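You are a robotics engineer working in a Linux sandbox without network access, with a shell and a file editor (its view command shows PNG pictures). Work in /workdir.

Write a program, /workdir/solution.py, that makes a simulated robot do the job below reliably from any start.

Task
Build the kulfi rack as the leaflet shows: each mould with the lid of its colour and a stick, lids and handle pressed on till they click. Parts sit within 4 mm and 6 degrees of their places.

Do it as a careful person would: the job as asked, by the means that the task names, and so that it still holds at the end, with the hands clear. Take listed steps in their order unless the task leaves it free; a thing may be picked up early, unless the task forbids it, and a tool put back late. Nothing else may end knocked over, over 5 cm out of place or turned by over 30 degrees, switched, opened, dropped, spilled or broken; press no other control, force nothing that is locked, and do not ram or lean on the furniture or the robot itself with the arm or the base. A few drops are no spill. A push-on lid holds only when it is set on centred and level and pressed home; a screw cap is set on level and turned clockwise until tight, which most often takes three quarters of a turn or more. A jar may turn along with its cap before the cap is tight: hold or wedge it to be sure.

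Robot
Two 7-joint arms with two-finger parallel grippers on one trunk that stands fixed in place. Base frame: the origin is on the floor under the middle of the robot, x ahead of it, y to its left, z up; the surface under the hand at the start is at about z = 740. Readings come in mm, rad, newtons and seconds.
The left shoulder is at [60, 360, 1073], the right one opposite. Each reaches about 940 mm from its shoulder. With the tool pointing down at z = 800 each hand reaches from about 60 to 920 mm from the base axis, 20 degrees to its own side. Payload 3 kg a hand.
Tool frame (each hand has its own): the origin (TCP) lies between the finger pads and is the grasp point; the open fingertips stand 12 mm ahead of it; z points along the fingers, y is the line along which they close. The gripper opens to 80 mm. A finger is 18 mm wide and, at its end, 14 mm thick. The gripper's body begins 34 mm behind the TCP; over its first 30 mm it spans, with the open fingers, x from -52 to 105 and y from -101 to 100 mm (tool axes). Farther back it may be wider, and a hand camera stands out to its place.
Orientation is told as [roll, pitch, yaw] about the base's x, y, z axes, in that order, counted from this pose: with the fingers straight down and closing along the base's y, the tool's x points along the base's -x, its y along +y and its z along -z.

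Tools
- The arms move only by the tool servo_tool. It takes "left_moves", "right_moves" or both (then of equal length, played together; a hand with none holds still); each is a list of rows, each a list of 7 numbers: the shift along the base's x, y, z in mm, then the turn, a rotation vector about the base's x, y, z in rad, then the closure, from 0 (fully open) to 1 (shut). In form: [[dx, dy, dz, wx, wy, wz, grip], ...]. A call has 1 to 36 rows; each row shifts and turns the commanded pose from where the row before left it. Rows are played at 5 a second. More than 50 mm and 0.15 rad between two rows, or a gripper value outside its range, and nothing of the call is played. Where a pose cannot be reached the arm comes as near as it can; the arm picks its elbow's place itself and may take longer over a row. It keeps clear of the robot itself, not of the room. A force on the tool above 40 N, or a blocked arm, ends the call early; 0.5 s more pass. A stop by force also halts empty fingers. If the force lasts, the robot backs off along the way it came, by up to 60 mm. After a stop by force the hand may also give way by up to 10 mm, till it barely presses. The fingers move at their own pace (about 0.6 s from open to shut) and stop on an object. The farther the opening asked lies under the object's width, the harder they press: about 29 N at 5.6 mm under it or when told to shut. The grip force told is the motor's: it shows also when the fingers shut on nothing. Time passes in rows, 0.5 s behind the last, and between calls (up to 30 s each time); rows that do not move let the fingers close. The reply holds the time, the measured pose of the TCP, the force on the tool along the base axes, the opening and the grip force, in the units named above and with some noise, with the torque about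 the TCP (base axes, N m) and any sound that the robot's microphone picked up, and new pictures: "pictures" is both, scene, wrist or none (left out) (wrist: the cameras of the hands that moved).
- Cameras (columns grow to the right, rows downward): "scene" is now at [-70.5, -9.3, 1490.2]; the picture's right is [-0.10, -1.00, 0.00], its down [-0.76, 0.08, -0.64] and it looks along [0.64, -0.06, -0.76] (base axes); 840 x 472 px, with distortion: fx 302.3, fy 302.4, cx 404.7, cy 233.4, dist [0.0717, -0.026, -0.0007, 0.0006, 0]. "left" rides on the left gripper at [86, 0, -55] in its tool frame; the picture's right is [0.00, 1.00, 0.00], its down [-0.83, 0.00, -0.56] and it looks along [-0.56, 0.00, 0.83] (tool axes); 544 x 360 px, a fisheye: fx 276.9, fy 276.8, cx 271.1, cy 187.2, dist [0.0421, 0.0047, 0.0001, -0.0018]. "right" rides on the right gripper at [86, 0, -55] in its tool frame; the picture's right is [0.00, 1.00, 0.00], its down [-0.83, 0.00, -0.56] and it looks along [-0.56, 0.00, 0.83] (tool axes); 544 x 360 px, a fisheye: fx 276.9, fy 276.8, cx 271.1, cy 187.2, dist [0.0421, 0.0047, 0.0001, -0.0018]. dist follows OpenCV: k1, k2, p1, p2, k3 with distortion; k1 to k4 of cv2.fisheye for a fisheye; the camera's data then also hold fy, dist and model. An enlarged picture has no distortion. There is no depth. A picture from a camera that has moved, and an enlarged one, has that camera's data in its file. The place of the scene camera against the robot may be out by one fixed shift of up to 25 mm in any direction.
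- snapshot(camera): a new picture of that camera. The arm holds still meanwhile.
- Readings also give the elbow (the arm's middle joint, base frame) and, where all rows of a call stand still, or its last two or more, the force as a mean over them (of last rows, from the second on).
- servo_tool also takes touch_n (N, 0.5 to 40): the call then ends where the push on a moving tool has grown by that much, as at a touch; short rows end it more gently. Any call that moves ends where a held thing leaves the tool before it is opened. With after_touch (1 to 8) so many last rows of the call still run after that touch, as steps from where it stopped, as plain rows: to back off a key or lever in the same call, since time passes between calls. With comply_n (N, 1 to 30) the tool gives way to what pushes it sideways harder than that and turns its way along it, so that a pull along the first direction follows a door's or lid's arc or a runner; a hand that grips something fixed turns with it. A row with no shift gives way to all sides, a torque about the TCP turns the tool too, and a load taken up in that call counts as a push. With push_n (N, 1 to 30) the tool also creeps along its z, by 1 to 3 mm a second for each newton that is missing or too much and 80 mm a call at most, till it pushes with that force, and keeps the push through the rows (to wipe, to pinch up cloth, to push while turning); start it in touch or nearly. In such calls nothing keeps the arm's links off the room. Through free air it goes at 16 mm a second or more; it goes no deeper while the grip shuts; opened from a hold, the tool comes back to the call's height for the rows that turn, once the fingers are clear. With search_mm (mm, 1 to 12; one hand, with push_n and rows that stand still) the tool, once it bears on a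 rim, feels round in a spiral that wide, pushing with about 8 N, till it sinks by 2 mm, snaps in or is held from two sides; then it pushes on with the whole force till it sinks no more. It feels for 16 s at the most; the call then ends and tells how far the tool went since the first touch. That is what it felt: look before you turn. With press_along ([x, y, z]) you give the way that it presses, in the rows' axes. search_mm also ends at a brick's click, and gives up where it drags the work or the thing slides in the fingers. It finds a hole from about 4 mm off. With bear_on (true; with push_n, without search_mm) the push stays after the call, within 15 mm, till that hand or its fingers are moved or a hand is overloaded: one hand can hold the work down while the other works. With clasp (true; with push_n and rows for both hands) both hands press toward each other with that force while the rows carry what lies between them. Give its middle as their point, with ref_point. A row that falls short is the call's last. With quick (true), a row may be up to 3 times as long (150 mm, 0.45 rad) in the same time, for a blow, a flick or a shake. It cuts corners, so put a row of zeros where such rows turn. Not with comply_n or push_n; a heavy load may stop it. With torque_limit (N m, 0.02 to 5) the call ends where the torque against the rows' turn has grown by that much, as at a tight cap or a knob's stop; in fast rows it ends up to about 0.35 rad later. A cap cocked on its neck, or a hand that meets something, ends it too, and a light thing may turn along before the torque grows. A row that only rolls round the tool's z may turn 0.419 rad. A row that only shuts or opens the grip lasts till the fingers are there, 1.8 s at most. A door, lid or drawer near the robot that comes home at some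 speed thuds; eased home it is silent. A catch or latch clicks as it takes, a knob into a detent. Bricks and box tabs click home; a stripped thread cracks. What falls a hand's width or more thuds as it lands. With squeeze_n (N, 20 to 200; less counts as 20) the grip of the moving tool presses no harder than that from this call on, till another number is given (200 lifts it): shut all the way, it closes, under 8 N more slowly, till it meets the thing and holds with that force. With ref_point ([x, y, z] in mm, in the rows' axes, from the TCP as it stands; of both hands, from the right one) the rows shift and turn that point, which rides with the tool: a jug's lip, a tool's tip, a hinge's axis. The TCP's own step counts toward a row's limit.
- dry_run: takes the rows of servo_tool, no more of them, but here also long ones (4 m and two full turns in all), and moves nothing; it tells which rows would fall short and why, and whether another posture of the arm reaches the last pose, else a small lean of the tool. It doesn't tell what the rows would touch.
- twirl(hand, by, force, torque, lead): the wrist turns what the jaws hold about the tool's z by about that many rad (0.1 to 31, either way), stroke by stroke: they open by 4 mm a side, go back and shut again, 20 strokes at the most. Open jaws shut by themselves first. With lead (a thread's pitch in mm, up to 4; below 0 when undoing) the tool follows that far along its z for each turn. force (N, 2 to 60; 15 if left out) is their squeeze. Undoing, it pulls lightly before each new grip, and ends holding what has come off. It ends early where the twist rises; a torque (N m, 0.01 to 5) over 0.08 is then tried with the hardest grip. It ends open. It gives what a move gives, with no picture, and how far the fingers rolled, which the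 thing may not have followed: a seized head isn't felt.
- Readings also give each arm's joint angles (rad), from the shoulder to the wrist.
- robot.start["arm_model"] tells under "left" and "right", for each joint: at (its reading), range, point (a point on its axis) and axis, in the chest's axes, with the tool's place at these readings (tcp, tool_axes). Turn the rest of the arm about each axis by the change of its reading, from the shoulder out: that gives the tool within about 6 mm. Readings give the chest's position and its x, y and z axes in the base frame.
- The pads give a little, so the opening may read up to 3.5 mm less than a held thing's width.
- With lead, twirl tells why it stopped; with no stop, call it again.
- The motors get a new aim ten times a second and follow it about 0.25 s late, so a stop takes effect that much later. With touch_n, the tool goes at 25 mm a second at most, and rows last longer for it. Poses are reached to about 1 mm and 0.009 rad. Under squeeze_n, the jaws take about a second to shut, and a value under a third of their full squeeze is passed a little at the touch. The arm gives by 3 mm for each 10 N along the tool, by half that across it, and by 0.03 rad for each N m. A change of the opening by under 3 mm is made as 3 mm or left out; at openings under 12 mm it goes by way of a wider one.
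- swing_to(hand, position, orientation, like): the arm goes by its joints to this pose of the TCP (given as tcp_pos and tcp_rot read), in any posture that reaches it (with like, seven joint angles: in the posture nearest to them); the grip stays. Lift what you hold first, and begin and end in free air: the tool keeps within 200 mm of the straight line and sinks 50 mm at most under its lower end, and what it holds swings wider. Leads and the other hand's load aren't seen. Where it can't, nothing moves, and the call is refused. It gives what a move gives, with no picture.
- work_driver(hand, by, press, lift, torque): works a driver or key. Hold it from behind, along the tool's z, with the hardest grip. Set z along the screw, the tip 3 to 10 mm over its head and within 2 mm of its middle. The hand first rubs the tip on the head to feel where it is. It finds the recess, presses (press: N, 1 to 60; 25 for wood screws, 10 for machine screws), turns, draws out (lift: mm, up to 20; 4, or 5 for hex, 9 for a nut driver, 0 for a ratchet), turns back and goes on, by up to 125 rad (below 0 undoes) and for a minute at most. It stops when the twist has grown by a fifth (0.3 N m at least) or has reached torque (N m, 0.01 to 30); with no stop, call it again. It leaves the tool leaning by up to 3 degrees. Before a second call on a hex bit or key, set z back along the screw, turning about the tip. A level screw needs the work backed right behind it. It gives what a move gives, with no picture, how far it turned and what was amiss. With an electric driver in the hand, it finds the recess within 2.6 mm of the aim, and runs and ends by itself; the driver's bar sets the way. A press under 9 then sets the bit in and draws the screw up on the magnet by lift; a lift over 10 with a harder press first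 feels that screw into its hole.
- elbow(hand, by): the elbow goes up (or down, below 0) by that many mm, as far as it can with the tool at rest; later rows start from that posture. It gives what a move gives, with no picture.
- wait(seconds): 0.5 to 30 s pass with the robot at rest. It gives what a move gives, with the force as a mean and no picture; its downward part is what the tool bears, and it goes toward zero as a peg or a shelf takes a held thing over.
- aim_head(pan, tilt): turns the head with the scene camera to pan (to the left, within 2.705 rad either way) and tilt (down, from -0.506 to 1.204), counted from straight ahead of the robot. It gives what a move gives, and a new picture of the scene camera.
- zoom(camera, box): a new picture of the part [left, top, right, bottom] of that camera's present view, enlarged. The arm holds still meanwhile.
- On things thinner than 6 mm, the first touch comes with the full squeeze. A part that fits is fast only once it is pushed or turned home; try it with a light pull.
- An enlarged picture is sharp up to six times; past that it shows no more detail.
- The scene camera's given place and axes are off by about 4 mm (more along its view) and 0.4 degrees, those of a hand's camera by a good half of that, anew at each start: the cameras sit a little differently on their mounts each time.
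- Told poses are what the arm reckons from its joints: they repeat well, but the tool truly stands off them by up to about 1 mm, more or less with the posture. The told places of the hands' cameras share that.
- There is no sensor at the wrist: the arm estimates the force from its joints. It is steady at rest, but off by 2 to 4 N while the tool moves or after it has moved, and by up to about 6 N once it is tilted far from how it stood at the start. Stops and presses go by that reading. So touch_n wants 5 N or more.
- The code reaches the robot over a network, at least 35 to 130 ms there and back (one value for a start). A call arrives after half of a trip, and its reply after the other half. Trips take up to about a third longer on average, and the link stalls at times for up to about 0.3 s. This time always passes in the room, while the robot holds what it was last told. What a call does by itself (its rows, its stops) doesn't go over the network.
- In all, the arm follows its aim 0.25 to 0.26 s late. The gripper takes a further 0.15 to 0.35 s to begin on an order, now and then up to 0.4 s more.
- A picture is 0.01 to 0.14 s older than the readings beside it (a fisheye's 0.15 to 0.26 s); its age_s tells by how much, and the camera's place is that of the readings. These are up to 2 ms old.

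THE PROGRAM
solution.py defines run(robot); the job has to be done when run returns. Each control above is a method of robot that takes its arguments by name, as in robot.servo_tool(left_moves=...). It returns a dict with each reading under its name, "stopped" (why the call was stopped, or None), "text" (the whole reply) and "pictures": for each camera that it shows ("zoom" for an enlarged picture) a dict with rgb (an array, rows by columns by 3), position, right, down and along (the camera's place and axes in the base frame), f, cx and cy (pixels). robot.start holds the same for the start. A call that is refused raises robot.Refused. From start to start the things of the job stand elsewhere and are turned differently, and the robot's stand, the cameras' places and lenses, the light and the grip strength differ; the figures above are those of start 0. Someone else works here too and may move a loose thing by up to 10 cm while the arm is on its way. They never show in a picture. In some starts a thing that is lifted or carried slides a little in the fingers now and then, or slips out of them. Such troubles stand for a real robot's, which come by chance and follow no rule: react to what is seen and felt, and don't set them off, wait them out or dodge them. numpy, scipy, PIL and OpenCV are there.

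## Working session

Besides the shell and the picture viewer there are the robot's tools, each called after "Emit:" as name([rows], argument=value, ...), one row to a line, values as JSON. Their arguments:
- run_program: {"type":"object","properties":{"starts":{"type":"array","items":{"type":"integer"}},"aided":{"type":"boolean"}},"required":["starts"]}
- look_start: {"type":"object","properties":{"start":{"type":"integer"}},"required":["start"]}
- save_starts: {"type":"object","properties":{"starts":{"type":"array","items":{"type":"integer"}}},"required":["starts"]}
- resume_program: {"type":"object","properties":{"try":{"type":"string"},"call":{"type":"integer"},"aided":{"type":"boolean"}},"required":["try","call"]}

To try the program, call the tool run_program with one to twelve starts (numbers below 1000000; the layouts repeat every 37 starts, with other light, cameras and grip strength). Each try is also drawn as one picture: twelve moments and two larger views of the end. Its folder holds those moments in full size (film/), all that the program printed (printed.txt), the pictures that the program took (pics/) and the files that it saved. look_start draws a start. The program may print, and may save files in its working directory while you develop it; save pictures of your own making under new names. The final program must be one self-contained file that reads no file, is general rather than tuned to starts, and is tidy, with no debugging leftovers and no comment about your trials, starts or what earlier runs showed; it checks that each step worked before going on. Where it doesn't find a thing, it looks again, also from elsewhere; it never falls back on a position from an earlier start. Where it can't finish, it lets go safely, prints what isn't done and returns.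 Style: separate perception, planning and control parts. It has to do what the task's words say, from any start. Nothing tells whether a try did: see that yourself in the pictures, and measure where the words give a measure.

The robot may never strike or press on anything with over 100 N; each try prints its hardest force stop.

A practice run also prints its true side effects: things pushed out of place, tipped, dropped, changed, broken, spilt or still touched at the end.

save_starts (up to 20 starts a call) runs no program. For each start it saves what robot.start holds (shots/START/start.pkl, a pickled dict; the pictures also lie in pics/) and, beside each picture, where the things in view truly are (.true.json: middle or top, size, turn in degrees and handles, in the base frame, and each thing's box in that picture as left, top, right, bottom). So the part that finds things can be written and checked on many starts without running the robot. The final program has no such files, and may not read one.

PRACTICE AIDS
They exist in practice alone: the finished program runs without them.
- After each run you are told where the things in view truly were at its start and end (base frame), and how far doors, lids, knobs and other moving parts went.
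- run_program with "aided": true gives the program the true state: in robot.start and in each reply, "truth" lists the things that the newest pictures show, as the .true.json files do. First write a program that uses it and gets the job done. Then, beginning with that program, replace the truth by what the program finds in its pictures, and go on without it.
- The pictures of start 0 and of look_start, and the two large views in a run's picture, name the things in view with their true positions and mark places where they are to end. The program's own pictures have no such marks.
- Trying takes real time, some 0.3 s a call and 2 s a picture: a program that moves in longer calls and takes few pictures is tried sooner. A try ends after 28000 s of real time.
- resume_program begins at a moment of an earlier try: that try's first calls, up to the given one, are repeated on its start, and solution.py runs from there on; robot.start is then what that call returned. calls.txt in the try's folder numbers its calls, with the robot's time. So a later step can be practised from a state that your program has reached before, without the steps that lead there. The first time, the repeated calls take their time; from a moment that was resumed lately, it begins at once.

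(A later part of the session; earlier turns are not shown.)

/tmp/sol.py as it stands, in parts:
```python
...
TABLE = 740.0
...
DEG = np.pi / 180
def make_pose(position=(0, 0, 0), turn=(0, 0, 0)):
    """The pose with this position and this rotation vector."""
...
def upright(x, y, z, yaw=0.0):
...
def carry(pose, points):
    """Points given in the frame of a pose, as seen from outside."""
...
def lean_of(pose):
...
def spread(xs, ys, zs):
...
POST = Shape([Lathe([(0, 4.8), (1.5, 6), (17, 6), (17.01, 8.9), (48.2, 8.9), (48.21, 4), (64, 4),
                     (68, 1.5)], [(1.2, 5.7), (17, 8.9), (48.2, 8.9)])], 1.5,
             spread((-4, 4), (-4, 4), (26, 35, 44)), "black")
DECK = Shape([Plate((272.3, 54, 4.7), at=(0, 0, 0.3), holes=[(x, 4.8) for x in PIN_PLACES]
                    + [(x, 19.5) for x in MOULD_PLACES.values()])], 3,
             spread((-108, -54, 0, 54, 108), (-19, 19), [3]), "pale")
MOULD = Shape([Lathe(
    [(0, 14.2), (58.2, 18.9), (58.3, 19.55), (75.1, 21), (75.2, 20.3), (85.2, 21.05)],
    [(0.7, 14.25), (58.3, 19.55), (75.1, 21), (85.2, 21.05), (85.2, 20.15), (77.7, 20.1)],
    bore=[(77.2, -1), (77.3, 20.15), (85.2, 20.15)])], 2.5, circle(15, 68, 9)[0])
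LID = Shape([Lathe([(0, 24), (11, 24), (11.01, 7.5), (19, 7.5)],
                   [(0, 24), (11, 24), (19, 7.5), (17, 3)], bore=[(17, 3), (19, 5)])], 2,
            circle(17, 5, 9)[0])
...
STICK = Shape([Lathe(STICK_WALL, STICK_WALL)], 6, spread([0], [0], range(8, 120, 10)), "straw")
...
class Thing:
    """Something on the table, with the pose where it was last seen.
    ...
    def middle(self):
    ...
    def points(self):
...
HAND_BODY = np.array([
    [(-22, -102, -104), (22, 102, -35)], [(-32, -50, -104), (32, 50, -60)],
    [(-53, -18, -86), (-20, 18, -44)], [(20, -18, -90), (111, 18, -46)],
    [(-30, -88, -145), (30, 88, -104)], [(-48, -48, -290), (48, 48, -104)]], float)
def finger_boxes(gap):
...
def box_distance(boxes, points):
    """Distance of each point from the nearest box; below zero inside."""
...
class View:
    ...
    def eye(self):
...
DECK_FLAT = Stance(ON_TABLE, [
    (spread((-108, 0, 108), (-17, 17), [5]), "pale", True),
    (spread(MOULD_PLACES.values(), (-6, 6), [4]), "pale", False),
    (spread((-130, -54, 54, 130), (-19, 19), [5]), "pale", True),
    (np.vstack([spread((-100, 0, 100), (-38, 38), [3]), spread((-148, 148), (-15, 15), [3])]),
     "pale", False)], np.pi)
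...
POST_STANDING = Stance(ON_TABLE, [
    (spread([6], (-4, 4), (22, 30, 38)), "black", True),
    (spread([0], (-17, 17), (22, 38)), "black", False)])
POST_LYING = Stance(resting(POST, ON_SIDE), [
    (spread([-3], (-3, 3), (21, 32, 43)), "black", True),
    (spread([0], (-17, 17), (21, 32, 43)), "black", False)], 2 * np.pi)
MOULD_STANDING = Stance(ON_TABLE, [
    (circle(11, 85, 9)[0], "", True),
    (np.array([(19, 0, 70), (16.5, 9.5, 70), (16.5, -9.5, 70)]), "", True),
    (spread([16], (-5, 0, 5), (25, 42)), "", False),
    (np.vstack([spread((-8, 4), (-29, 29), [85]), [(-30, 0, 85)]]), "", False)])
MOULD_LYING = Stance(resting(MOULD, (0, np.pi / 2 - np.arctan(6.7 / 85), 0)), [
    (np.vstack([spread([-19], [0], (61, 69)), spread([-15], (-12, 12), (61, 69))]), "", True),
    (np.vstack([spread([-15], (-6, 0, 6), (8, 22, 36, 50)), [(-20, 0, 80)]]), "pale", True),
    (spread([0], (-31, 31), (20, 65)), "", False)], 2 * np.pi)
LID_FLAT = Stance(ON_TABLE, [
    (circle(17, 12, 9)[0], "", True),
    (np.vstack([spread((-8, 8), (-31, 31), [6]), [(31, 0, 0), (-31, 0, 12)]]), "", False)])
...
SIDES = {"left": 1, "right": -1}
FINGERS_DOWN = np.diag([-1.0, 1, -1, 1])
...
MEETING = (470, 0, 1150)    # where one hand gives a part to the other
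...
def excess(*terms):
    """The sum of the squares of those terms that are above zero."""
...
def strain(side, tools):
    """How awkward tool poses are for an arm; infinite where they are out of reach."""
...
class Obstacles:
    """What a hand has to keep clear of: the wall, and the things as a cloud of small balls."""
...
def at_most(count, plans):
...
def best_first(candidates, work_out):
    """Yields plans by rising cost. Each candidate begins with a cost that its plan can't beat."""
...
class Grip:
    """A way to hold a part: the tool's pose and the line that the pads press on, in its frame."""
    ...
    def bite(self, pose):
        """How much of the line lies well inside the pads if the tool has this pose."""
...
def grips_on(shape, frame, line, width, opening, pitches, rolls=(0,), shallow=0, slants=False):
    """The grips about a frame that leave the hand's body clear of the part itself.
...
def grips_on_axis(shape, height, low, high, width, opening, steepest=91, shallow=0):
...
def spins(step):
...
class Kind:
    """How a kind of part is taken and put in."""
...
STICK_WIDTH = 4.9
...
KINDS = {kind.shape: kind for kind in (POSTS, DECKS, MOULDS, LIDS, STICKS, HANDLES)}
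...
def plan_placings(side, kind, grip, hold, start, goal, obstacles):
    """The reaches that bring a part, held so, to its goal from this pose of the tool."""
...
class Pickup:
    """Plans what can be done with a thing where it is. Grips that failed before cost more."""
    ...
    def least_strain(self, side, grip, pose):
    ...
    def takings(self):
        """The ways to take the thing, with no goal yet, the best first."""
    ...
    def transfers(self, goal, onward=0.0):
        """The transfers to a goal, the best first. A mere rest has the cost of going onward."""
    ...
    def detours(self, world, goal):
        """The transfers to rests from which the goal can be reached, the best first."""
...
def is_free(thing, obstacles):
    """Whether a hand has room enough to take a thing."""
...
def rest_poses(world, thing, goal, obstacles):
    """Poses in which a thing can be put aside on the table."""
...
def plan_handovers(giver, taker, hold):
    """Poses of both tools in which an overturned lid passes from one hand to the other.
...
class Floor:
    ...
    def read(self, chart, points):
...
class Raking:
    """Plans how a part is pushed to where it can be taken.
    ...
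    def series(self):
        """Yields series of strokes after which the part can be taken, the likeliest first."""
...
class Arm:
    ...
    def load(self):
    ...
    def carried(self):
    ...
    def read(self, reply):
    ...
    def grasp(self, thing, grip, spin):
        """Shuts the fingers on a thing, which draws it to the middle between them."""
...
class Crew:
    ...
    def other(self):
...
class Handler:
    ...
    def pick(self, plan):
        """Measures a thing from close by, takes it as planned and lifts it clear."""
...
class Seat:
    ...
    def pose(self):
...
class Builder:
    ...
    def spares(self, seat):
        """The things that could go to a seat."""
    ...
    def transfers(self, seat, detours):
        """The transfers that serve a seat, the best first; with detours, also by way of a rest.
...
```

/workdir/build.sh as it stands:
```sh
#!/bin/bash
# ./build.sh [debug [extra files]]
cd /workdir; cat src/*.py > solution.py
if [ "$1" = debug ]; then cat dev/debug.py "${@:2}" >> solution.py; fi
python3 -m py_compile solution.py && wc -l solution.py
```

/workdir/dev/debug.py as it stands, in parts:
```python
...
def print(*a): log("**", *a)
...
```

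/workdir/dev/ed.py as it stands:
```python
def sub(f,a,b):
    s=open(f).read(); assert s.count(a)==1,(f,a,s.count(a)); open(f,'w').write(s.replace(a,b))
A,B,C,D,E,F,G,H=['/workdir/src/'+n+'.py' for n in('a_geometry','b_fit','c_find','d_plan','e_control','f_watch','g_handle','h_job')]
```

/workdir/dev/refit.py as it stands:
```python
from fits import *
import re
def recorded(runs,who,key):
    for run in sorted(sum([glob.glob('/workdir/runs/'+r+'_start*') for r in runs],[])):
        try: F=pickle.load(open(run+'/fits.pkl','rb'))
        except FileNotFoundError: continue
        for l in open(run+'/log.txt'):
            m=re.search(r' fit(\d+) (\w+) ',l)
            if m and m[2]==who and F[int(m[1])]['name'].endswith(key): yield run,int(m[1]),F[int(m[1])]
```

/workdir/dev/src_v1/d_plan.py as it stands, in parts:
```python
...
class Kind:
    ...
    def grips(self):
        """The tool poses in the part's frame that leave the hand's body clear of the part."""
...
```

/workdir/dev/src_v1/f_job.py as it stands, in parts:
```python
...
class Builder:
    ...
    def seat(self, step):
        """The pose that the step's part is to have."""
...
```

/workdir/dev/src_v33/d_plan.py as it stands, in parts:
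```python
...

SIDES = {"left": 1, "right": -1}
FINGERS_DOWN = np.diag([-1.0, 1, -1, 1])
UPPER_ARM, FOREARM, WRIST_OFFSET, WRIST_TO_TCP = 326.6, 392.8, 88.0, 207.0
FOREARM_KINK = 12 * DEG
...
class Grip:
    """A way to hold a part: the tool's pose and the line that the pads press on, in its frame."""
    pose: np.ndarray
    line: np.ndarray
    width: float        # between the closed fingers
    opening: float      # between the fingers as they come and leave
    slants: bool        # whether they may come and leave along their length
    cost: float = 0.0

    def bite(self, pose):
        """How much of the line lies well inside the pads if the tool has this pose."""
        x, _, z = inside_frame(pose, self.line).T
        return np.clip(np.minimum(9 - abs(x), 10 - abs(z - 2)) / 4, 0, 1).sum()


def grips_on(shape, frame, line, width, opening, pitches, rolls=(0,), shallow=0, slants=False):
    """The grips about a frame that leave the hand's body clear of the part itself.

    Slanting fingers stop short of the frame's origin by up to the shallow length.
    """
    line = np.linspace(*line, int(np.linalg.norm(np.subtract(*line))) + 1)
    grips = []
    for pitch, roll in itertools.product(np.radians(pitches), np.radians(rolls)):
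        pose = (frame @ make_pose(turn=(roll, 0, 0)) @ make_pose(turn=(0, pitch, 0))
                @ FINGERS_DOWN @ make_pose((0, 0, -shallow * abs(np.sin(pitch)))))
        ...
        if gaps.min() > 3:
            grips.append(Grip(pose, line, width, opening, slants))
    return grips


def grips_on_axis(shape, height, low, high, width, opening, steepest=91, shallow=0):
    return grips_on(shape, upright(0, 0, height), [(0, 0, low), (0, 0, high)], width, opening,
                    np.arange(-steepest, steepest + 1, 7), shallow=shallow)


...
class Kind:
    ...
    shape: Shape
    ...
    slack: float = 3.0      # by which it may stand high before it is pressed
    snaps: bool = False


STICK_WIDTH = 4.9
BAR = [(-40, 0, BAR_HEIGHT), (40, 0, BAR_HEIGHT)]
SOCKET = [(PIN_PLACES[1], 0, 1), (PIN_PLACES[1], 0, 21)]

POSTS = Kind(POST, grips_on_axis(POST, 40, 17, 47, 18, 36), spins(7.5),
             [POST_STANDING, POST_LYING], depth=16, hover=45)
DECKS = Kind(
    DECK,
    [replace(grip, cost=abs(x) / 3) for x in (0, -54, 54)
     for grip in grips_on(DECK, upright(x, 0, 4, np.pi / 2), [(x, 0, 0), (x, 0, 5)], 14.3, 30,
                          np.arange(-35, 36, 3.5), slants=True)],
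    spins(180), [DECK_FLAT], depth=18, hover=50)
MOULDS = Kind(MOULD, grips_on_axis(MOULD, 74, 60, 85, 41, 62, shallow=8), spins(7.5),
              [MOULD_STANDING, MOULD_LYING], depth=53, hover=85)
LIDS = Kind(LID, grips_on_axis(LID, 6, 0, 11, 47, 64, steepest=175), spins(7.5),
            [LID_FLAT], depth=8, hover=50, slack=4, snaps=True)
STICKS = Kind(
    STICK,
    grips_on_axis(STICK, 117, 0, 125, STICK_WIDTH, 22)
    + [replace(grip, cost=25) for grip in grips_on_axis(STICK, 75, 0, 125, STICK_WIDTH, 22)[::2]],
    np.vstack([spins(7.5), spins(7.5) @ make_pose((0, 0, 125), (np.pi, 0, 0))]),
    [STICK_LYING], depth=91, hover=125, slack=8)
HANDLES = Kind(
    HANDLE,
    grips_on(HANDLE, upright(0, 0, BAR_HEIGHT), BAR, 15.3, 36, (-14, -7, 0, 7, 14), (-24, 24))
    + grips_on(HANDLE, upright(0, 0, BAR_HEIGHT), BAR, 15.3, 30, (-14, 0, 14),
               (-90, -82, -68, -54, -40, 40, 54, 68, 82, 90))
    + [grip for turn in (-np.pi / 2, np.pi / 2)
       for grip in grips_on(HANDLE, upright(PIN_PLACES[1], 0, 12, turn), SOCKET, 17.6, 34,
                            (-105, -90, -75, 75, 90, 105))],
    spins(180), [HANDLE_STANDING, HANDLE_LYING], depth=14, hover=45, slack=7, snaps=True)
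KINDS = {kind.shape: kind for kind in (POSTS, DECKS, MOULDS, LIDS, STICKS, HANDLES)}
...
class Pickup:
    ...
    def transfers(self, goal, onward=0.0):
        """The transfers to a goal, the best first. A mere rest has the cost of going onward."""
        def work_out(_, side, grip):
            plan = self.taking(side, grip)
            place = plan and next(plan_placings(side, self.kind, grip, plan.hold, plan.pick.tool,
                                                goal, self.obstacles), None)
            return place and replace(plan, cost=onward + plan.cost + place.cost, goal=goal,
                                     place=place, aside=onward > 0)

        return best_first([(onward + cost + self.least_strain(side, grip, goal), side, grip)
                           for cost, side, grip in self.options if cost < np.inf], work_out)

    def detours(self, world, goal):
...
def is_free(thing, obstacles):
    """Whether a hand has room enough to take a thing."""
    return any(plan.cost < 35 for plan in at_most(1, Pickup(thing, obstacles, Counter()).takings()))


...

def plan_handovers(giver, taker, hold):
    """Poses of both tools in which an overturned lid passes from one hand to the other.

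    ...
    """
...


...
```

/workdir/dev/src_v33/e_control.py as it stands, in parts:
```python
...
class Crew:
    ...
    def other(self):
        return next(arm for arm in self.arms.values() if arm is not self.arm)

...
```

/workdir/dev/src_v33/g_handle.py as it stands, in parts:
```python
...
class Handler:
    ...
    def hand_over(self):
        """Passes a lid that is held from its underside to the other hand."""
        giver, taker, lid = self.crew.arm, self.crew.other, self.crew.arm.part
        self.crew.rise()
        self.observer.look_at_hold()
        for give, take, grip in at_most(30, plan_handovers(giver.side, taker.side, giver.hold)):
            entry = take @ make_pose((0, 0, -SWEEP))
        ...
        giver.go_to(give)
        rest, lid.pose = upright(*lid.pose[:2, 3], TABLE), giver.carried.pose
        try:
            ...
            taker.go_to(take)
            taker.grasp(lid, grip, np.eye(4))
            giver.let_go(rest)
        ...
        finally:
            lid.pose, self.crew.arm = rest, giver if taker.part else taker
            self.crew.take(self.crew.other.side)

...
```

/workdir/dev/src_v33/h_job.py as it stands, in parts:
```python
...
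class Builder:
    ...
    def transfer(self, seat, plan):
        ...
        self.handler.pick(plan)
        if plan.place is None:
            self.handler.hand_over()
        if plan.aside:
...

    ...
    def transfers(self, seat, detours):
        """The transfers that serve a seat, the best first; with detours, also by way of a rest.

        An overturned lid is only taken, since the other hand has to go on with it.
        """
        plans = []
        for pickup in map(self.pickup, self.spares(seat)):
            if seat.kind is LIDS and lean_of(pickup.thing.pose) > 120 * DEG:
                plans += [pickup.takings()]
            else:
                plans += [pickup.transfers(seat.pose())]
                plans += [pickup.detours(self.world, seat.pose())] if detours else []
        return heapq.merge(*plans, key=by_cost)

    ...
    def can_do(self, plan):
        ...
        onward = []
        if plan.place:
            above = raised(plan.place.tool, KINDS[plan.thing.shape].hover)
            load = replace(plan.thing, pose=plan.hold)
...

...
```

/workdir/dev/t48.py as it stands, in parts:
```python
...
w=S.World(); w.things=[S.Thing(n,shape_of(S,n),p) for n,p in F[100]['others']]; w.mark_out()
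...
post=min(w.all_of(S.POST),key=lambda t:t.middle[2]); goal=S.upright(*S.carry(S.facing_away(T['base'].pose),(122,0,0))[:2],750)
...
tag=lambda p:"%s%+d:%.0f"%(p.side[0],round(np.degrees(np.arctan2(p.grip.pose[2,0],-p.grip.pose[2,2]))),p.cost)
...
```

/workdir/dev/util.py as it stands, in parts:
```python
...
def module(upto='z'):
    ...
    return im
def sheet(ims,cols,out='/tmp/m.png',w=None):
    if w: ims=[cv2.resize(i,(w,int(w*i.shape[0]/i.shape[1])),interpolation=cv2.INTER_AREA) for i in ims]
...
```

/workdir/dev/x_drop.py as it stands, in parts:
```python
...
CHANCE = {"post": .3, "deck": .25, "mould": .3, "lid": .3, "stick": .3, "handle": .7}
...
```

```bash
cd /workdir/dev; cat > t50.py <<'EOF'
from refit import *
np.set_printoptions(precision=0,suppress=True,linewidth=200)
S=module()
def boxes(gap): return np.vstack([S.finger_boxes(gap),S.HAND_BODY])
def pts(gap): return np.vstack([S.spread(*np.linspace(*b,7).T) for b in boxes(gap)])
pit=lambda g:round(np.degrees(np.arctan2(g.pose[2,0],-g.pose[2,2])))
for shape,kind,hs,lo,hi,wd,op in ((S.POST,S.POSTS,(14,17,20),17,47,18,36),(S.MOULD,S.MOULDS,(36,45),0,58,35,56)):
  for h in hs:
    for g in S.grips_on(shape,S.upright(0,0,h),[(0,0,lo),(0,0,hi)],wd,op,(-112,-105,-98,-91,-84,-70,91,105)):
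        hold=np.linalg.inv(g.pose); out=[]
        for t in kind.grips:
            if abs(pit(t)) in (0,14,28):
                P=pts(t.opening)
                c=[S.box_distance(boxes(wd),S.carry(hold@sp@t.pose,P)).min() for sp in S.spins(15)]
                out.append("%+d:%.0f@%d"%(pit(t),max(c),15*np.argmax(c)))
        print(h,pit(g),"bite %.1f"%g.bite(g.pose),out)
EOF
python3 t50.py
```

```text
14 -112 bite 5.0 ['-28:9@90', '-14:9@90', '+0:10@90', '+14:9@270', '+28:9@90']
14 -105 bite 4.8 ['-28:7@75', '-14:6@270', '+0:7@90', '+14:6@90', '+28:7@105']
14 -98 bite 4.6 ['-28:4@90', '-14:4@90', '+0:4@90', '+14:4@90', '+28:4@90']
14 -91 bite 4.5 ['-28:2@180', '-14:3@180', '+0:4@0', '+14:3@180', '+28:2@0']
14 -84 bite 4.5 ['-28:2@180', '-14:4@180', '+0:3@0', '+14:4@0', '+28:2@0']
14 -70 bite 5.0 ['-28:2@180', '-14:2@180', '+0:-5@180', '+14:2@0', '+28:2@0']
14 91 bite 4.5 ['-28:2@0', '-14:3@0', '+0:-5@225', '+14:2@135', '+28:1@135']
14 105 bite 4.8 ['-28:5@60', '-14:4@60', '+0:2@45', '+14:4@120', '+28:5@120']
17 -112 bite 8.0 ['-28:7@90', '-14:7@90', '+0:7@90', '+14:7@270', '+28:7@90']
17 -105 bite 7.8 ['-28:6@285', '-14:5@90', '+0:5@90', '+14:5@270', '+28:6@105']
17 -98 bite 7.6 ['-28:3@90', '-14:4@90', '+0:4@90', '+14:4@90', '+28:3@90']
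17 -91 bite 7.5 ['-28:0@90', '-14:1@90', '+0:1@240', '+14:1@90', '+28:0@90']
17 -84 bite 7.5 ['-28:-1@180', '-14:1@180', '+0:-0@0', '+14:1@0', '+28:-1@0']
17 -70 bite 8.0 ['-28:-1@180', '-14:-1@180', '+0:-8@150', '+14:-1@0', '+28:-1@0']
17 91 bite 7.5 ['-28:-1@0', '-14:0@0', '+0:-5@225', '+14:-1@135', '+28:-2@120']
17 105 bite 7.8 ['-28:2@60', '-14:2@60', '+0:-0@0', '+14:2@120', '+28:2@120']
20 -112 bite 11.0 ['-28:6@90', '-14:5@90', '+0:4@90', '+14:5@270', '+28:6@90']
20 -105 bite 10.8 ['-28:4@90', '-14:4@90', '+0:3@90', '+14:4@270', '+28:4@90']
20 -98 bite 10.6 ['-28:3@90', '-14:3@270', '+0:1@90', '+14:3@90', '+28:3@270']
20 -91 bite 10.5 ['-28:-1@90', '-14:0@90', '+0:0@90', '+14:0@90', '+28:-1@90']
20 -84 bite 10.5 ['-28:-4@180', '-14:-2@180', '+0:-2@0', '+14:-2@0', '+28:-4@0']
20 -70 bite 11.0 ['-28:-3@180', '-14:-4@180', '+0:-10@330', '+14:-4@0', '+28:-3@0']
20 91 bite 10.5 ['-28:-3@75', '-14:-3@15', '+0:-5@225', '+14:-4@135', '+28:-3@105']
20 105 bite 10.8 ['-28:-1@60', '-14:-1@60', '+0:-3@15', '+14:-1@120', '+28:-1@120']
36 -112 bite 15.1 ['-28:20@225', '-14:19@135', '+0:15@135', '+14:19@45', '+28:20@45']
36 -105 bite 14.5 ['-28:18@210', '-14:18@0', '+0:14@210', '+14:18@180', '+28:18@180']
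36 -98 bite 14.1 ['-28:18@210', '-14:18@0', '+0:16@0', '+14:18@180', '+28:18@30']
36 -91 bite 14.0 ['-28:17@180', '-14:17@180', '+0:16@0', '+14:17@0', '+28:17@0']
36 -84 bite 14.1 ['-28:18@180', '-14:18@180', '+0:15@0', '+14:18@0', '+28:18@0']
36 -70 bite 14.9 ['-28:14@180', '-14:14@180', '+0:6@180', '+14:14@0', '+28:14@0']
36 91 bite 14.0 ['-28:17@0', '-14:7@0', '+0:-5@150', '+14:5@135', '+28:10@165']
36 105 bite 14.5 ['-28:18@330', '-14:17@330', '+0:14@0', '+14:16@225', '+28:18@210']
45 -112 bite 15.1 ['-28:13@135', '-14:11@135', '+0:9@315', '+14:11@315', '+28:13@315']
45 -105 bite 14.5 ['-28:10@135', '-14:9@0', '+0:5@210', '+14:9@180', '+28:10@45']
45 -98 bite 14.1 ['-28:9@210', '-14:9@0', '+0:7@0', '+14:9@180', '+28:9@330']
45 -91 bite 14.0 ['-28:8@180', '-14:8@180', '+0:7@0', '+14:8@0', '+28:8@0']
45 -84 bite 14.1 ['-28:9@180', '-14:9@180', '+0:6@0', '+14:9@0', '+28:9@0']
45 -70 bite 14.9 ['-28:9@180', '-14:6@180', '+0:-3@180', '+14:6@0', '+28:9@0']
45 91 bite 14.0 ['-28:8@0', '-14:7@0', '+0:-5@225', '+14:-1@225', '+28:1@210']
45 105 bite 14.5 ['-28:10@45', '-14:8@45', '+0:5@330', '+14:8@225', '+28:10@135']
```

```bash
cd /workdir/dev; cat > /tmp/e1.py <<'EOF'
from ed import *
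sub(D,'''    """A way to hold a part: the tool's pose and the line that the pads press on, in its frame."""
    pose: np.ndarray
    line: np.ndarray
    width: float        # between the closed fingers
    opening: float      # between the fingers as they come and leave
    slants: bool        # whether they may come and leave along their length
    cost: float = 0.0
''','''    """A way to hold a part: the tool's pose and the line that the pads press on, in its frame."""
    pose: np.ndarray
    line: np.ndarray
    width: float            # between the closed fingers
    opening: float          # between the fingers as they come and leave
    slants: bool = False    # whether they may come and leave along their length
    passes: bool = False    # whether the other hand has to go on with the part
    cost: float = 0.0

    @property
    def boxes(self):
        """The room that the hand takes up as it shuts and opens, in the tool's frame."""
        return np.vstack([finger_boxes(self.width), finger_boxes(self.opening), HAND_BODY])
''')
sub(D,"def grips_on(shape, frame, line, width, opening, pitches, rolls=(0,), shallow=0, slants=False):","def grips_on(shape, frame, line, width, opening, pitches, rolls=(0,), shallow=0, **traits):")
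sub(D,"grips.append(Grip(pose, line, width, opening, slants))","grips.append(Grip(pose, line, width, opening, **traits))")
sub(D,'''def grips_on_axis(shape, height, low, high, width, opening, steepest=91, shallow=0):
    return grips_on(shape, upright(0, 0, height), [(0, 0, low), (0, 0, high)], width, opening,
                    np.arange(-steepest, steepest + 1, 7), shallow=shallow)
''','''def grips_on_axis(shape, height, low, high, width, opening, pitches=range(-91, 92, 7), **more):
    return grips_on(shape, upright(0, 0, height), [(0, 0, low), (0, 0, high)], width, opening,
                    pitches, **more)
''')
sub(D,'''    snaps: bool = False

''','''    snaps: bool = False

    @property
    def top_grips(self):
        """The grips that take the part from its top, the straightest first."""
        return sorted(self.grips, key=lambda grip: grip.pose[2, 2])[:5]

''')
sub(D,'''POSTS = Kind(POST, grips_on_axis(POST, 40, 17, 47, 18, 36), spins(7.5),
             [POST_STANDING, POST_LYING], depth=16, hover=45)
DECKS = Kind(
    DECK,
    [replace(grip, cost=abs(x) / 3) for x in (0, -54, 54)
     for grip in grips_on(DECK, upright(x, 0, 4, np.pi / 2), [(x, 0, 0), (x, 0, 5)], 14.3, 30,
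                          np.arange(-35, 36, 3.5), slants=True)],
    spins(180), [DECK_FLAT], depth=18, hover=50)
MOULDS = Kind(MOULD, grips_on_axis(MOULD, 74, 60, 85, 41, 62, shallow=8), spins(7.5),
              [MOULD_STANDING, MOULD_LYING], depth=53, hover=85)
LIDS = Kind(LID, grips_on_axis(LID, 6, 0, 11, 47, 64, steepest=175), spins(7.5),
            [LID_FLAT], depth=8, hover=50, slack=4, snaps=True)
STICKS = Kind(
    STICK,
    grips_on_axis(STICK, 117, 0, 125, STICK_WIDTH, 22)
    + [replace(grip, cost=25) for grip in grips_on_axis(STICK, 75, 0, 125, STICK_WIDTH, 22)[::2]],
''','''POSTS = Kind(
    POST,
    grips_on_axis(POST, 40, 17, 47, 18, 36)
    + grips_on_axis(POST, 4, 2, 16, 12, 32, (-112, -105, -98, -91, -84, 98, 105), passes=True),
    spins(7.5), [POST_STANDING, POST_LYING], depth=16, hover=45)
DECKS = Kind(
    DECK,
    [grip for x in (0, -54, 54)
     for grip in grips_on(DECK, upright(x, 0, 4, np.pi / 2), [(x, 0, 0), (x, 0, 5)], 14.3, 30,
                          np.arange(-35, 36, 3.5), slants=True, cost=abs(x) / 3)],
    spins(180), [DECK_FLAT], depth=18, hover=50)
MOULDS = Kind(
    MOULD,
    grips_on_axis(MOULD, 74, 60, 85, 41, 62, shallow=8)
    + grips_on_axis(MOULD, 36, 0, 58, 35, 58, (-112, -105, -98, -91, -84, -77, 91, 98, 105),
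                    passes=True, cost=20),
    spins(7.5), [MOULD_STANDING, MOULD_LYING], depth=53, hover=85)
LIDS = Kind(
    LID,
    grips_on_axis(LID, 6, 0, 11, 47, 64, range(-119, 120, 7))
    + grips_on_axis(LID, 6, 0, 11, 47, 64, range(145, 216, 7), passes=True),
    spins(7.5), [LID_FLAT], depth=8, hover=50, slack=4, snaps=True)
STICKS = Kind(
    STICK,
    grips_on_axis(STICK, 117, 0, 125, STICK_WIDTH, 22)
    + grips_on_axis(STICK, 75, 0, 125, STICK_WIDTH, 22, range(-91, 92, 14), cost=25),
''')
sub(D,'''        def work_out(_, side, grip):
            plan = self.taking(side, grip)
            place = plan and next(plan_placings(side, self.kind, grip, plan.hold, plan.pick.tool,
                                                goal, self.obstacles), None)
            return place and replace(plan, cost=onward + plan.cost + place.cost, goal=goal,
                                     place=place, aside=onward > 0)

        return best_first([(onward + cost + self.least_strain(side, grip, goal), side, grip)
                           for cost, side, grip in self.options if cost < np.inf], work_out)
''','''        def placer(side, grip):
            return (OTHER[side], self.kind.top_grips[0]) if grip.passes else (side, grip)

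        def work_out(_, side, grip):
            plan, (side, grip) = self.taking(side, grip), placer(side, grip)
            if plan is None:
                return None
            hold, start = plan.hold, plan.pick.tool
            if plan.grip.passes:
                hold, start = np.linalg.inv(grip.pose), make_pose(MEETING) @ FINGERS_DOWN
            for place in plan_placings(side, self.kind, grip, hold, start, goal, self.obstacles):
                return replace(plan, cost=onward + plan.cost + place.cost, goal=goal, place=place,
                               aside=onward > 0)
            return None

        return best_first([(onward + cost + self.least_strain(*placer(*how), goal), *how)
                           for cost, *how in self.options if cost < np.inf], work_out)
''')
sub(D,'''SIDES = {"left": 1, "right": -1}
''','''SIDES = {"left": 1, "right": -1}
OTHER = {"left": "right", "right": "left"}
''')
s=open(D).read(); i=s.index('def plan_handovers'); j=s.index('# ====',i)
s=s[:i]+'''def plan_handovers(side, load, grip):
    """Poses of both tools in which a part passes from this side's hand to the other.

    The load is posed in the tool that gives it. Each pair of poses comes with the taker's grip.
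    """
    tips = np.array([make_pose(MEETING, (SIDES[side] * tip * DEG, 0, 0))
                     for tip in range(30, 111, 10)])
    poses = (tips[:, None] @ spins(15)).reshape(-1, 4, 4)
    gives, options = poses @ np.linalg.inv(load.pose), []
    for top_grip in KINDS[load.shape].top_grips:
        taker = np.vstack([spread(*np.linspace(*box, 7).T) for box in top_grip.boxes])
        for take in spins(15) @ top_grip.pose:
            room = box_distance(grip.boxes, carry(load.pose @ take, taker)).min()
            if room > 5:
                costs = strain(side, gives) + strain(OTHER[side], poses @ take)
                options += zip(costs + excess((20 - room) / 4), gives, poses @ take,
                               itertools.repeat(top_grip))
    options.sort(key=lambda option: option[0])
    return [option[1:] for option in options if option[0] < np.inf]


'''+s[j:]
open(D,'w').write(s)
sub(E,"        return next(arm for arm in self.arms.values() if arm is not self.arm)","        return self.arms[OTHER[self.arm.side]]")
sub(G,'''        """Passes a lid that is held from its underside to the other hand."""
        giver, taker, lid = self.crew.arm, self.crew.other, self.crew.arm.part
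''','''        """Passes the held part to the other hand, which takes it from its top."""
        giver, taker, part = self.crew.arm, self.crew.other, self.crew.arm.part
''')
sub(G,"plan_handovers(giver.side, taker.side, giver.hold)","plan_handovers(giver.side, giver.load, giver.grip)")
sub(G,"rest, lid.pose = upright(*lid.pose[:2, 3], TABLE), giver.carried.pose","rest, part.pose = upright(*part.middle[:2], TABLE), giver.carried.pose")
sub(G,"taker.grasp(lid, grip, np.eye(4))","taker.grasp(part, grip, np.eye(4))")
sub(G,"lid.pose, self.crew.arm = rest,","part.pose, self.crew.arm = rest,")
sub(H,"        if plan.place is None:\n","        if plan.grip.passes:\n")
sub(H,'''        """The transfers that serve a seat, the best first; with detours, also by way of a rest.

        An overturned lid is only taken, since the other hand has to go on with it.
        """
        plans = []
        for pickup in map(self.pickup, self.spares(seat)):
            if seat.kind is LIDS and lean_of(pickup.thing.pose) > 120 * DEG:
                plans += [pickup.takings()]
            else:
                plans += [pickup.transfers(seat.pose())]
                plans += [pickup.detours(self.world, seat.pose())] if detours else []
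''','''        """The transfers that serve a seat, the best first; with detours, also by way of a rest."""
        plans = []
        for pickup in map(self.pickup, self.spares(seat)):
            plans += [pickup.transfers(seat.pose())]
            plans += [pickup.detours(self.world, seat.pose())] if detours else []
''')
sub(H,"        if plan.place:\n","        if plan.place and not plan.grip.passes:\n")
EOF
PYTHONPATH=. python3 /tmp/e1.py; cd ..; ./build.sh debug; cd dev; cat > t51.py <<'EOF'
from refit import *
import time
np.set_printoptions(precision=1,suppress=True,linewidth=200)
S=module()
pit=lambda g:round(np.degrees(np.arctan2(g.pose[2,0],-g.pose[2,2])))
for kind in (S.POSTS,S.MOULDS,S.LIDS):
    print([pit(g) for g in kind.top_grips])
    for g in kind.grips:
        if g.passes:
            t=time.time(); load=S.Thing('x',kind.shape,np.linalg.inv(g.pose)); o=S.plan_handovers('left',load,g)
            if not o: print(pit(g),'NONE'); continue
            give,take,tg=o[0]
            P=np.vstack([S.spread(*np.linspace(*b,7).T) for b in tg.boxes])
            print(pit(g),len(o),'give',give[:3,2],'take',take[:3,2],pit(tg),'strain %.0f %.0f'%(S.strain('left',give),S.strain('right',take)),'room %.0f'%S.box_distance(g.boxes,S.carry(np.linalg.inv(give)@take,P)).min(),'%.1fs'%(time.time()-t))
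EOF
python3 t51.py; python3 t48.py | cut -c1-200 | head -30
```

```text
2864 solution.py
[0, -7, 7, -14, 14]
-112 7560 give [ 0.5 -0.9 -0.2] take [ 0.1  0.5 -0.9] 14 strain 6 1 room 12 0.9s
-105 8084 give [ 0.5 -0.8 -0.3] take [ 0.1  0.5 -0.9] 14 strain 5 1 room 14 0.9s
-98 8418 give [ 0.5 -0.7 -0.6] take [ 0.1  0.6 -0.8] 14 strain 3 3 room 14 0.9s
-91 5204 give [ 0.5 -0.7 -0.5] take [ 0.1  0.5 -0.9] 14 strain 3 1 room 13 0.8s
-84 3731 give [ 0.5 -0.6 -0.6] take [ 0.1  0.6 -0.8] 7 strain 3 2 room 12 0.8s
98 553 give [ 0.9 -0.5 -0.1] take [-0.2  0.4 -0.9] 14 strain 6 2 room 11 0.8s
105 1396 give [ 0.5 -0.9 -0.2] take [ 0.   0.5 -0.9] 0 strain 6 2 room 12 0.8s
[0, -7, 7, -14, 14]
-112 7579 give [ 0.5 -0.9 -0.2] take [ 0.1  0.5 -0.9] 14 strain 6 1 room 16 0.9s
-105 8001 give [ 0.5 -0.9 -0.2] take [ 0.1  0.3 -0.9] 14 strain 6 1 room 18 0.9s
-98 5064 give [ 0.5 -0.7 -0.6] take [ 0.1  0.6 -0.8] 14 strain 3 3 room 18 0.8s
-91 4565 give [ 0.5 -0.7 -0.5] take [ 0.1  0.4 -0.9] 14 strain 3 1 room 16 0.8s
-84 2242 give [ 0.5 -0.7 -0.5] take [ 0.1  0.4 -0.9] 7 strain 4 1 room 15 0.8s
-77 1568 give [ 0.5 -0.6 -0.6] take [-0.1  0.6 -0.8] -7 strain 3 3 room 15 0.7s
91 93 give [ 0.9 -0.4 -0.2] take [-0.2  0.6 -0.8] -14 strain 6 3 room 7 0.7s
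98 510 give [ 0.9 -0.5 -0.1] take [-0.2  0.5 -0.8] -14 strain 7 3 room 15 0.7s
105 1194 give [ 0.8 -0.5 -0. ] take [-0.2  0.4 -0.9] 14 strain 8 2 room 16 0.8s
[0, -7, 7, -14, 14]
145 NONE
152 793 give [ 0.3 -0.9 -0. ] take [ 0.   0.9 -0.3] 0 strain 9 8 room 9 0.7s
159 776 give [ 0.3 -1.  -0.1] take [ 0.   1.  -0.2] 0 strain 9 9 room 13 0.6s
166 736 give [ 0.2 -1.  -0.1] take [-0.1  1.  -0.2] 14 strain 9 9 room 15 0.6s
173 856 give [ 0.1 -1.   0. ] take [-0.   1.  -0.2] 14 strain 10 9 room 16 0.6s
180 910 give [ 0. -1.  0.] take [ 0.1  1.  -0.2] 14 strain 11 9 room 17 0.7s
-173 866 give [-0.1 -1.  -0.1] take [ 0.2  1.  -0.1] -14 strain 10 9 room 16 0.6s
-166 884 give [-0.1 -1.  -0.2] take [ 0.2  1.  -0.1] -14 strain 9 9 room 15 0.6s
-159 1042 give [ 0.2 -1.  -0.1] take [ 0.   1.  -0.2] 0 strain 9 9 room 13 0.6s
-152 1100 give [ 0.2 -1.  -0.1] take [ 0.   0.9 -0.3] 0 strain 9 8 room 9 0.6s
-145 NONE
[595. -84. 750.] [483. -63. 749.] [9. 5. 0.]
take ['r-91:6', 'r+91:7', 'l+91:7', 'l-91:7']
direct []
place left [(-42, 32), (-35, 11), (-28, 5), (-21, 4), (-14, 4), (-7, 3), (0, 2), (7, 2), (14, 3), (21, 4), (28, 5), (35, 7), (42, 12), (49, 18), (56, 30)]
place right [(-42, 16), (-35, 10), (-28, 5), (-21, 3), (-14, 3), (-7, 1), (0, 1), (7, 1), (14, 1), (21, 2), (28, 3), (35, 4), (42, 6), (49, 12), (56, 37)]
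49
[ 595. -246.  740.] [ 0.  0. 10.] ['r+0:1'] []
[ 667. -138.  740.] [ 0.  0. 10.] ['r+0:1'] []
[523. -84. 740.] [ 0.  0. 10.] ['r+0:1'] []
[631.  42. 740.] [ 0.  0. 10.] ['r-21:5'] []
[493. -65. 749.] [9. 5. 0.] ['l+98:2'] []
[506. -78. 749.] [5. 9. 0.] ['r-91:3'] []
[534. -83. 749.] [-9.  5.  0.] ['l+98:8'] []
[ 631. -140.  749.] [ -0. -10.   0.] ['r+105:5'] []
{(np.float64(840.0), np.float64(80.0)), (np.float64(800.0), np.float64(260.0)), (np.float64(600.0), np.float64(-220.0)), (np.float64(520.0), np.float64(-60.0)), (np.float64(820.0), np.float64(140.0)),
```

```bash
cd /workdir/dev; cat > /tmp/e2.py <<'EOF'
from ed import *
sub(D,'''    grips_on_axis(POST, 40, 17, 47, 18, 36)
    + grips_on_axis(POST, 4, 2, 16, 12, 32, (-112, -105, -98, -91, -84, 98, 105), passes=True),
''','''    grips_on_axis(POST, 4, 2, 16, 12, 32, BY_THE_FOOT, passes=True)
    + grips_on_axis(POST, 40, 17, 47, 18, 36, FROM_THE_TOP)
    + grips_on_axis(POST, 40, 17, 47, 18, 36, FROM_THE_SIDE, cost=ROOMY),
''')
sub(D,'''    grips_on_axis(MOULD, 74, 60, 85, 41, 62, shallow=8)
    + grips_on_axis(MOULD, 36, 0, 58, 35, 58, (-112, -105, -98, -91, -84, -77, 91, 98, 105),
                    passes=True, cost=20),
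''','''    grips_on_axis(MOULD, 36, 0, 58, 35, 58, BY_THE_FOOT, passes=True, cost=10)
    + grips_on_axis(MOULD, 74, 60, 85, 41, 62, FROM_THE_TOP, shallow=8)
    + grips_on_axis(MOULD, 74, 60, 85, 41, 62, FROM_THE_SIDE, shallow=8, cost=ROOMY),
''')
sub(D,"range(145, 216, 7)","range(152, 209, 7)")
sub(D,'''STICK_WIDTH = 4.9
''','''ROOMY = 35      # the cost from which on a way to take a part counts as a last resort
STICK_WIDTH = 4.9
FROM_THE_TOP = range(-56, 57, 7)
FROM_THE_SIDE = (*range(-91, -56, 7), *range(63, 92, 7))
BY_THE_FOOT = (-112, -105, -98, -91, -84, 98, 105)
''')
sub(D,'''    return any(plan.cost < 35 for plan in at_most(1, Pickup(thing, obstacles, Counter()).takings()))
''','''    plans = Pickup(thing, obstacles, Counter()).takings()
    return any(plan.cost < ROOMY for plan in at_most(1, plans))
''')
s=open(D).read().replace('ROOMY','LAST_RESORT').replace("LAST_RESORT = 35      # the cost from which on a way to take a part counts as a last resort","LAST_RESORT = 35    # the cost from which on a way to take a part is one"); open(D,'w').write(s)
sub(D,"LAST_RESORT = 35    # the cost from which on a way to take a part is one","LAST_RESORT = 35    # the cost of a way to take a part that will hardly bring it to its seat")
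EOF
PYTHONPATH=. python3 /tmp/e2.py; cd ..; ./build.sh debug; cd dev; cat > t52.py <<'EOF'
from t48 import *
ob=S.Obstacles(w,post); p=S.Pickup(post,ob,S.Counter())
print('take',[tag(x) for x in S.at_most(40,p.takings())], S.is_free(post,ob))
R=S.rest_poses(w,post,goal,ob)
for r in R[4:]:
    on=S.Pickup(S.replace(post,pose=r),ob,S.Counter())
    for x in S.at_most(1,on.transfers(goal)): print(r[:3,3],tag(x),x.cost,x.pick.cost,x.place.cost)
t=time.time(); print('detours',[tag(x) for x in S.at_most(3,p.detours(w,goal))],time.time()-t)
stick=w.things[-1]; hold=np.linalg.inv(S.STICKS.grips[13].pose)
for side in S.SIDES:
    t=time.time()
    for ser in S.at_most(2,S.Raking(w,post,stick,side,hold).series()):
        print(side,[(k.length,k.after.middle) for k in ser],time.time()-t,[tag(x) for x in S.at_most(2,S.Pickup(ser[-1].after,ob,S.Counter()).transfers(goal))])
import matplotlib; matplotlib.use('Agg'); import matplotlib.pyplot as plt
plt.figure(figsize=(9,8))
for t in w.things:
    P=t.points; plt.scatter(-P[:,1],P[:,0],s=2,c=P[:,2],vmin=740,vmax=900)
plt.scatter(-post.points[:,1],post.points[:,0],s=4,c='r'); plt.axis('equal'); plt.savefig('/tmp/m.png')
EOF
python3 t52.py
```

```text
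2870 solution.py
take ['r-91:41', 'r+91:42', 'l+91:42', 'l-91:42'] False
[493. -65. 749.] l+98:2 1.7018037270435267 1.1748369109796362 0.5269668160638906
[506. -78. 749.] r-91:3 2.728295016232104 0.5300620255519951 2.1982329906801086
[534. -83. 749.] l+98:8 7.679638850564721 7.15267203450083 0.5269668160638906
[ 631. -140.  749.] r+105:5 5.467782175060057 3.2695491843799482 2.1982329906801086
detours [] 16.12847661972046
left [(30, array([460., -76., 749.]))] 2.433319091796875 ['l+105:19', 'l-105:20']
left [(30, array([509., -47., 749.]))] 2.8921897411346436 ['l+105:7', 'l+98:7']
right [(30, array([460., -76., 749.]))] 1.4631001949310303 ['l+105:19', 'l-105:20']
right [(30, array([509., -47., 749.]))] 2.82958722114563 ['l+105:7', 'l+98:7']Traceback (most recent call last):
  File "/workdir/dev/t52.py", line 14, in <module>
    import matplotlib; matplotlib.use('Agg'); import matplotlib.pyplot as plt
    ^^^^^^^^^^^^^^^^^
ModuleNotFoundError: No module named 'matplotlib'
```

```bash
cd /workdir; ls dev/x_*; grep -l HANDOVER runs/*/log.txt; cat dev/ev.sh; cat > dev/x_lie.py <<'EOF'
CHANCE.update(post=1, deck=0, mould=.6)
_steps = leaflet_steps
leaflet_steps = lambda world: _steps(world)[:3]
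EOF
./build.sh debug dev/x_drop.py dev/x_lie.py
```

```text
dev/x_35.py
dev/x_drop.py
dev/x_dry.py
dev/x_flip.py
dev/x_post.py
dev/x_room.py
dev/x_skip.py
runs/029_start0/log.txt
runs/029_start35/log.txt
#!/bin/bash
# events of a run
for d in /workdir/runs/$1_start${2:-*}; do echo "== ${d##*/} $(tail -1 $d/log.txt)"; grep -E "\*\*|SERIES" $d/log.txt | grep -vE "untwist|locate[d ]|slipped out" | sed 's/  */ /g; s/\*\* //' | cut -c1-${3:-130}; done
2939 solution.py
```

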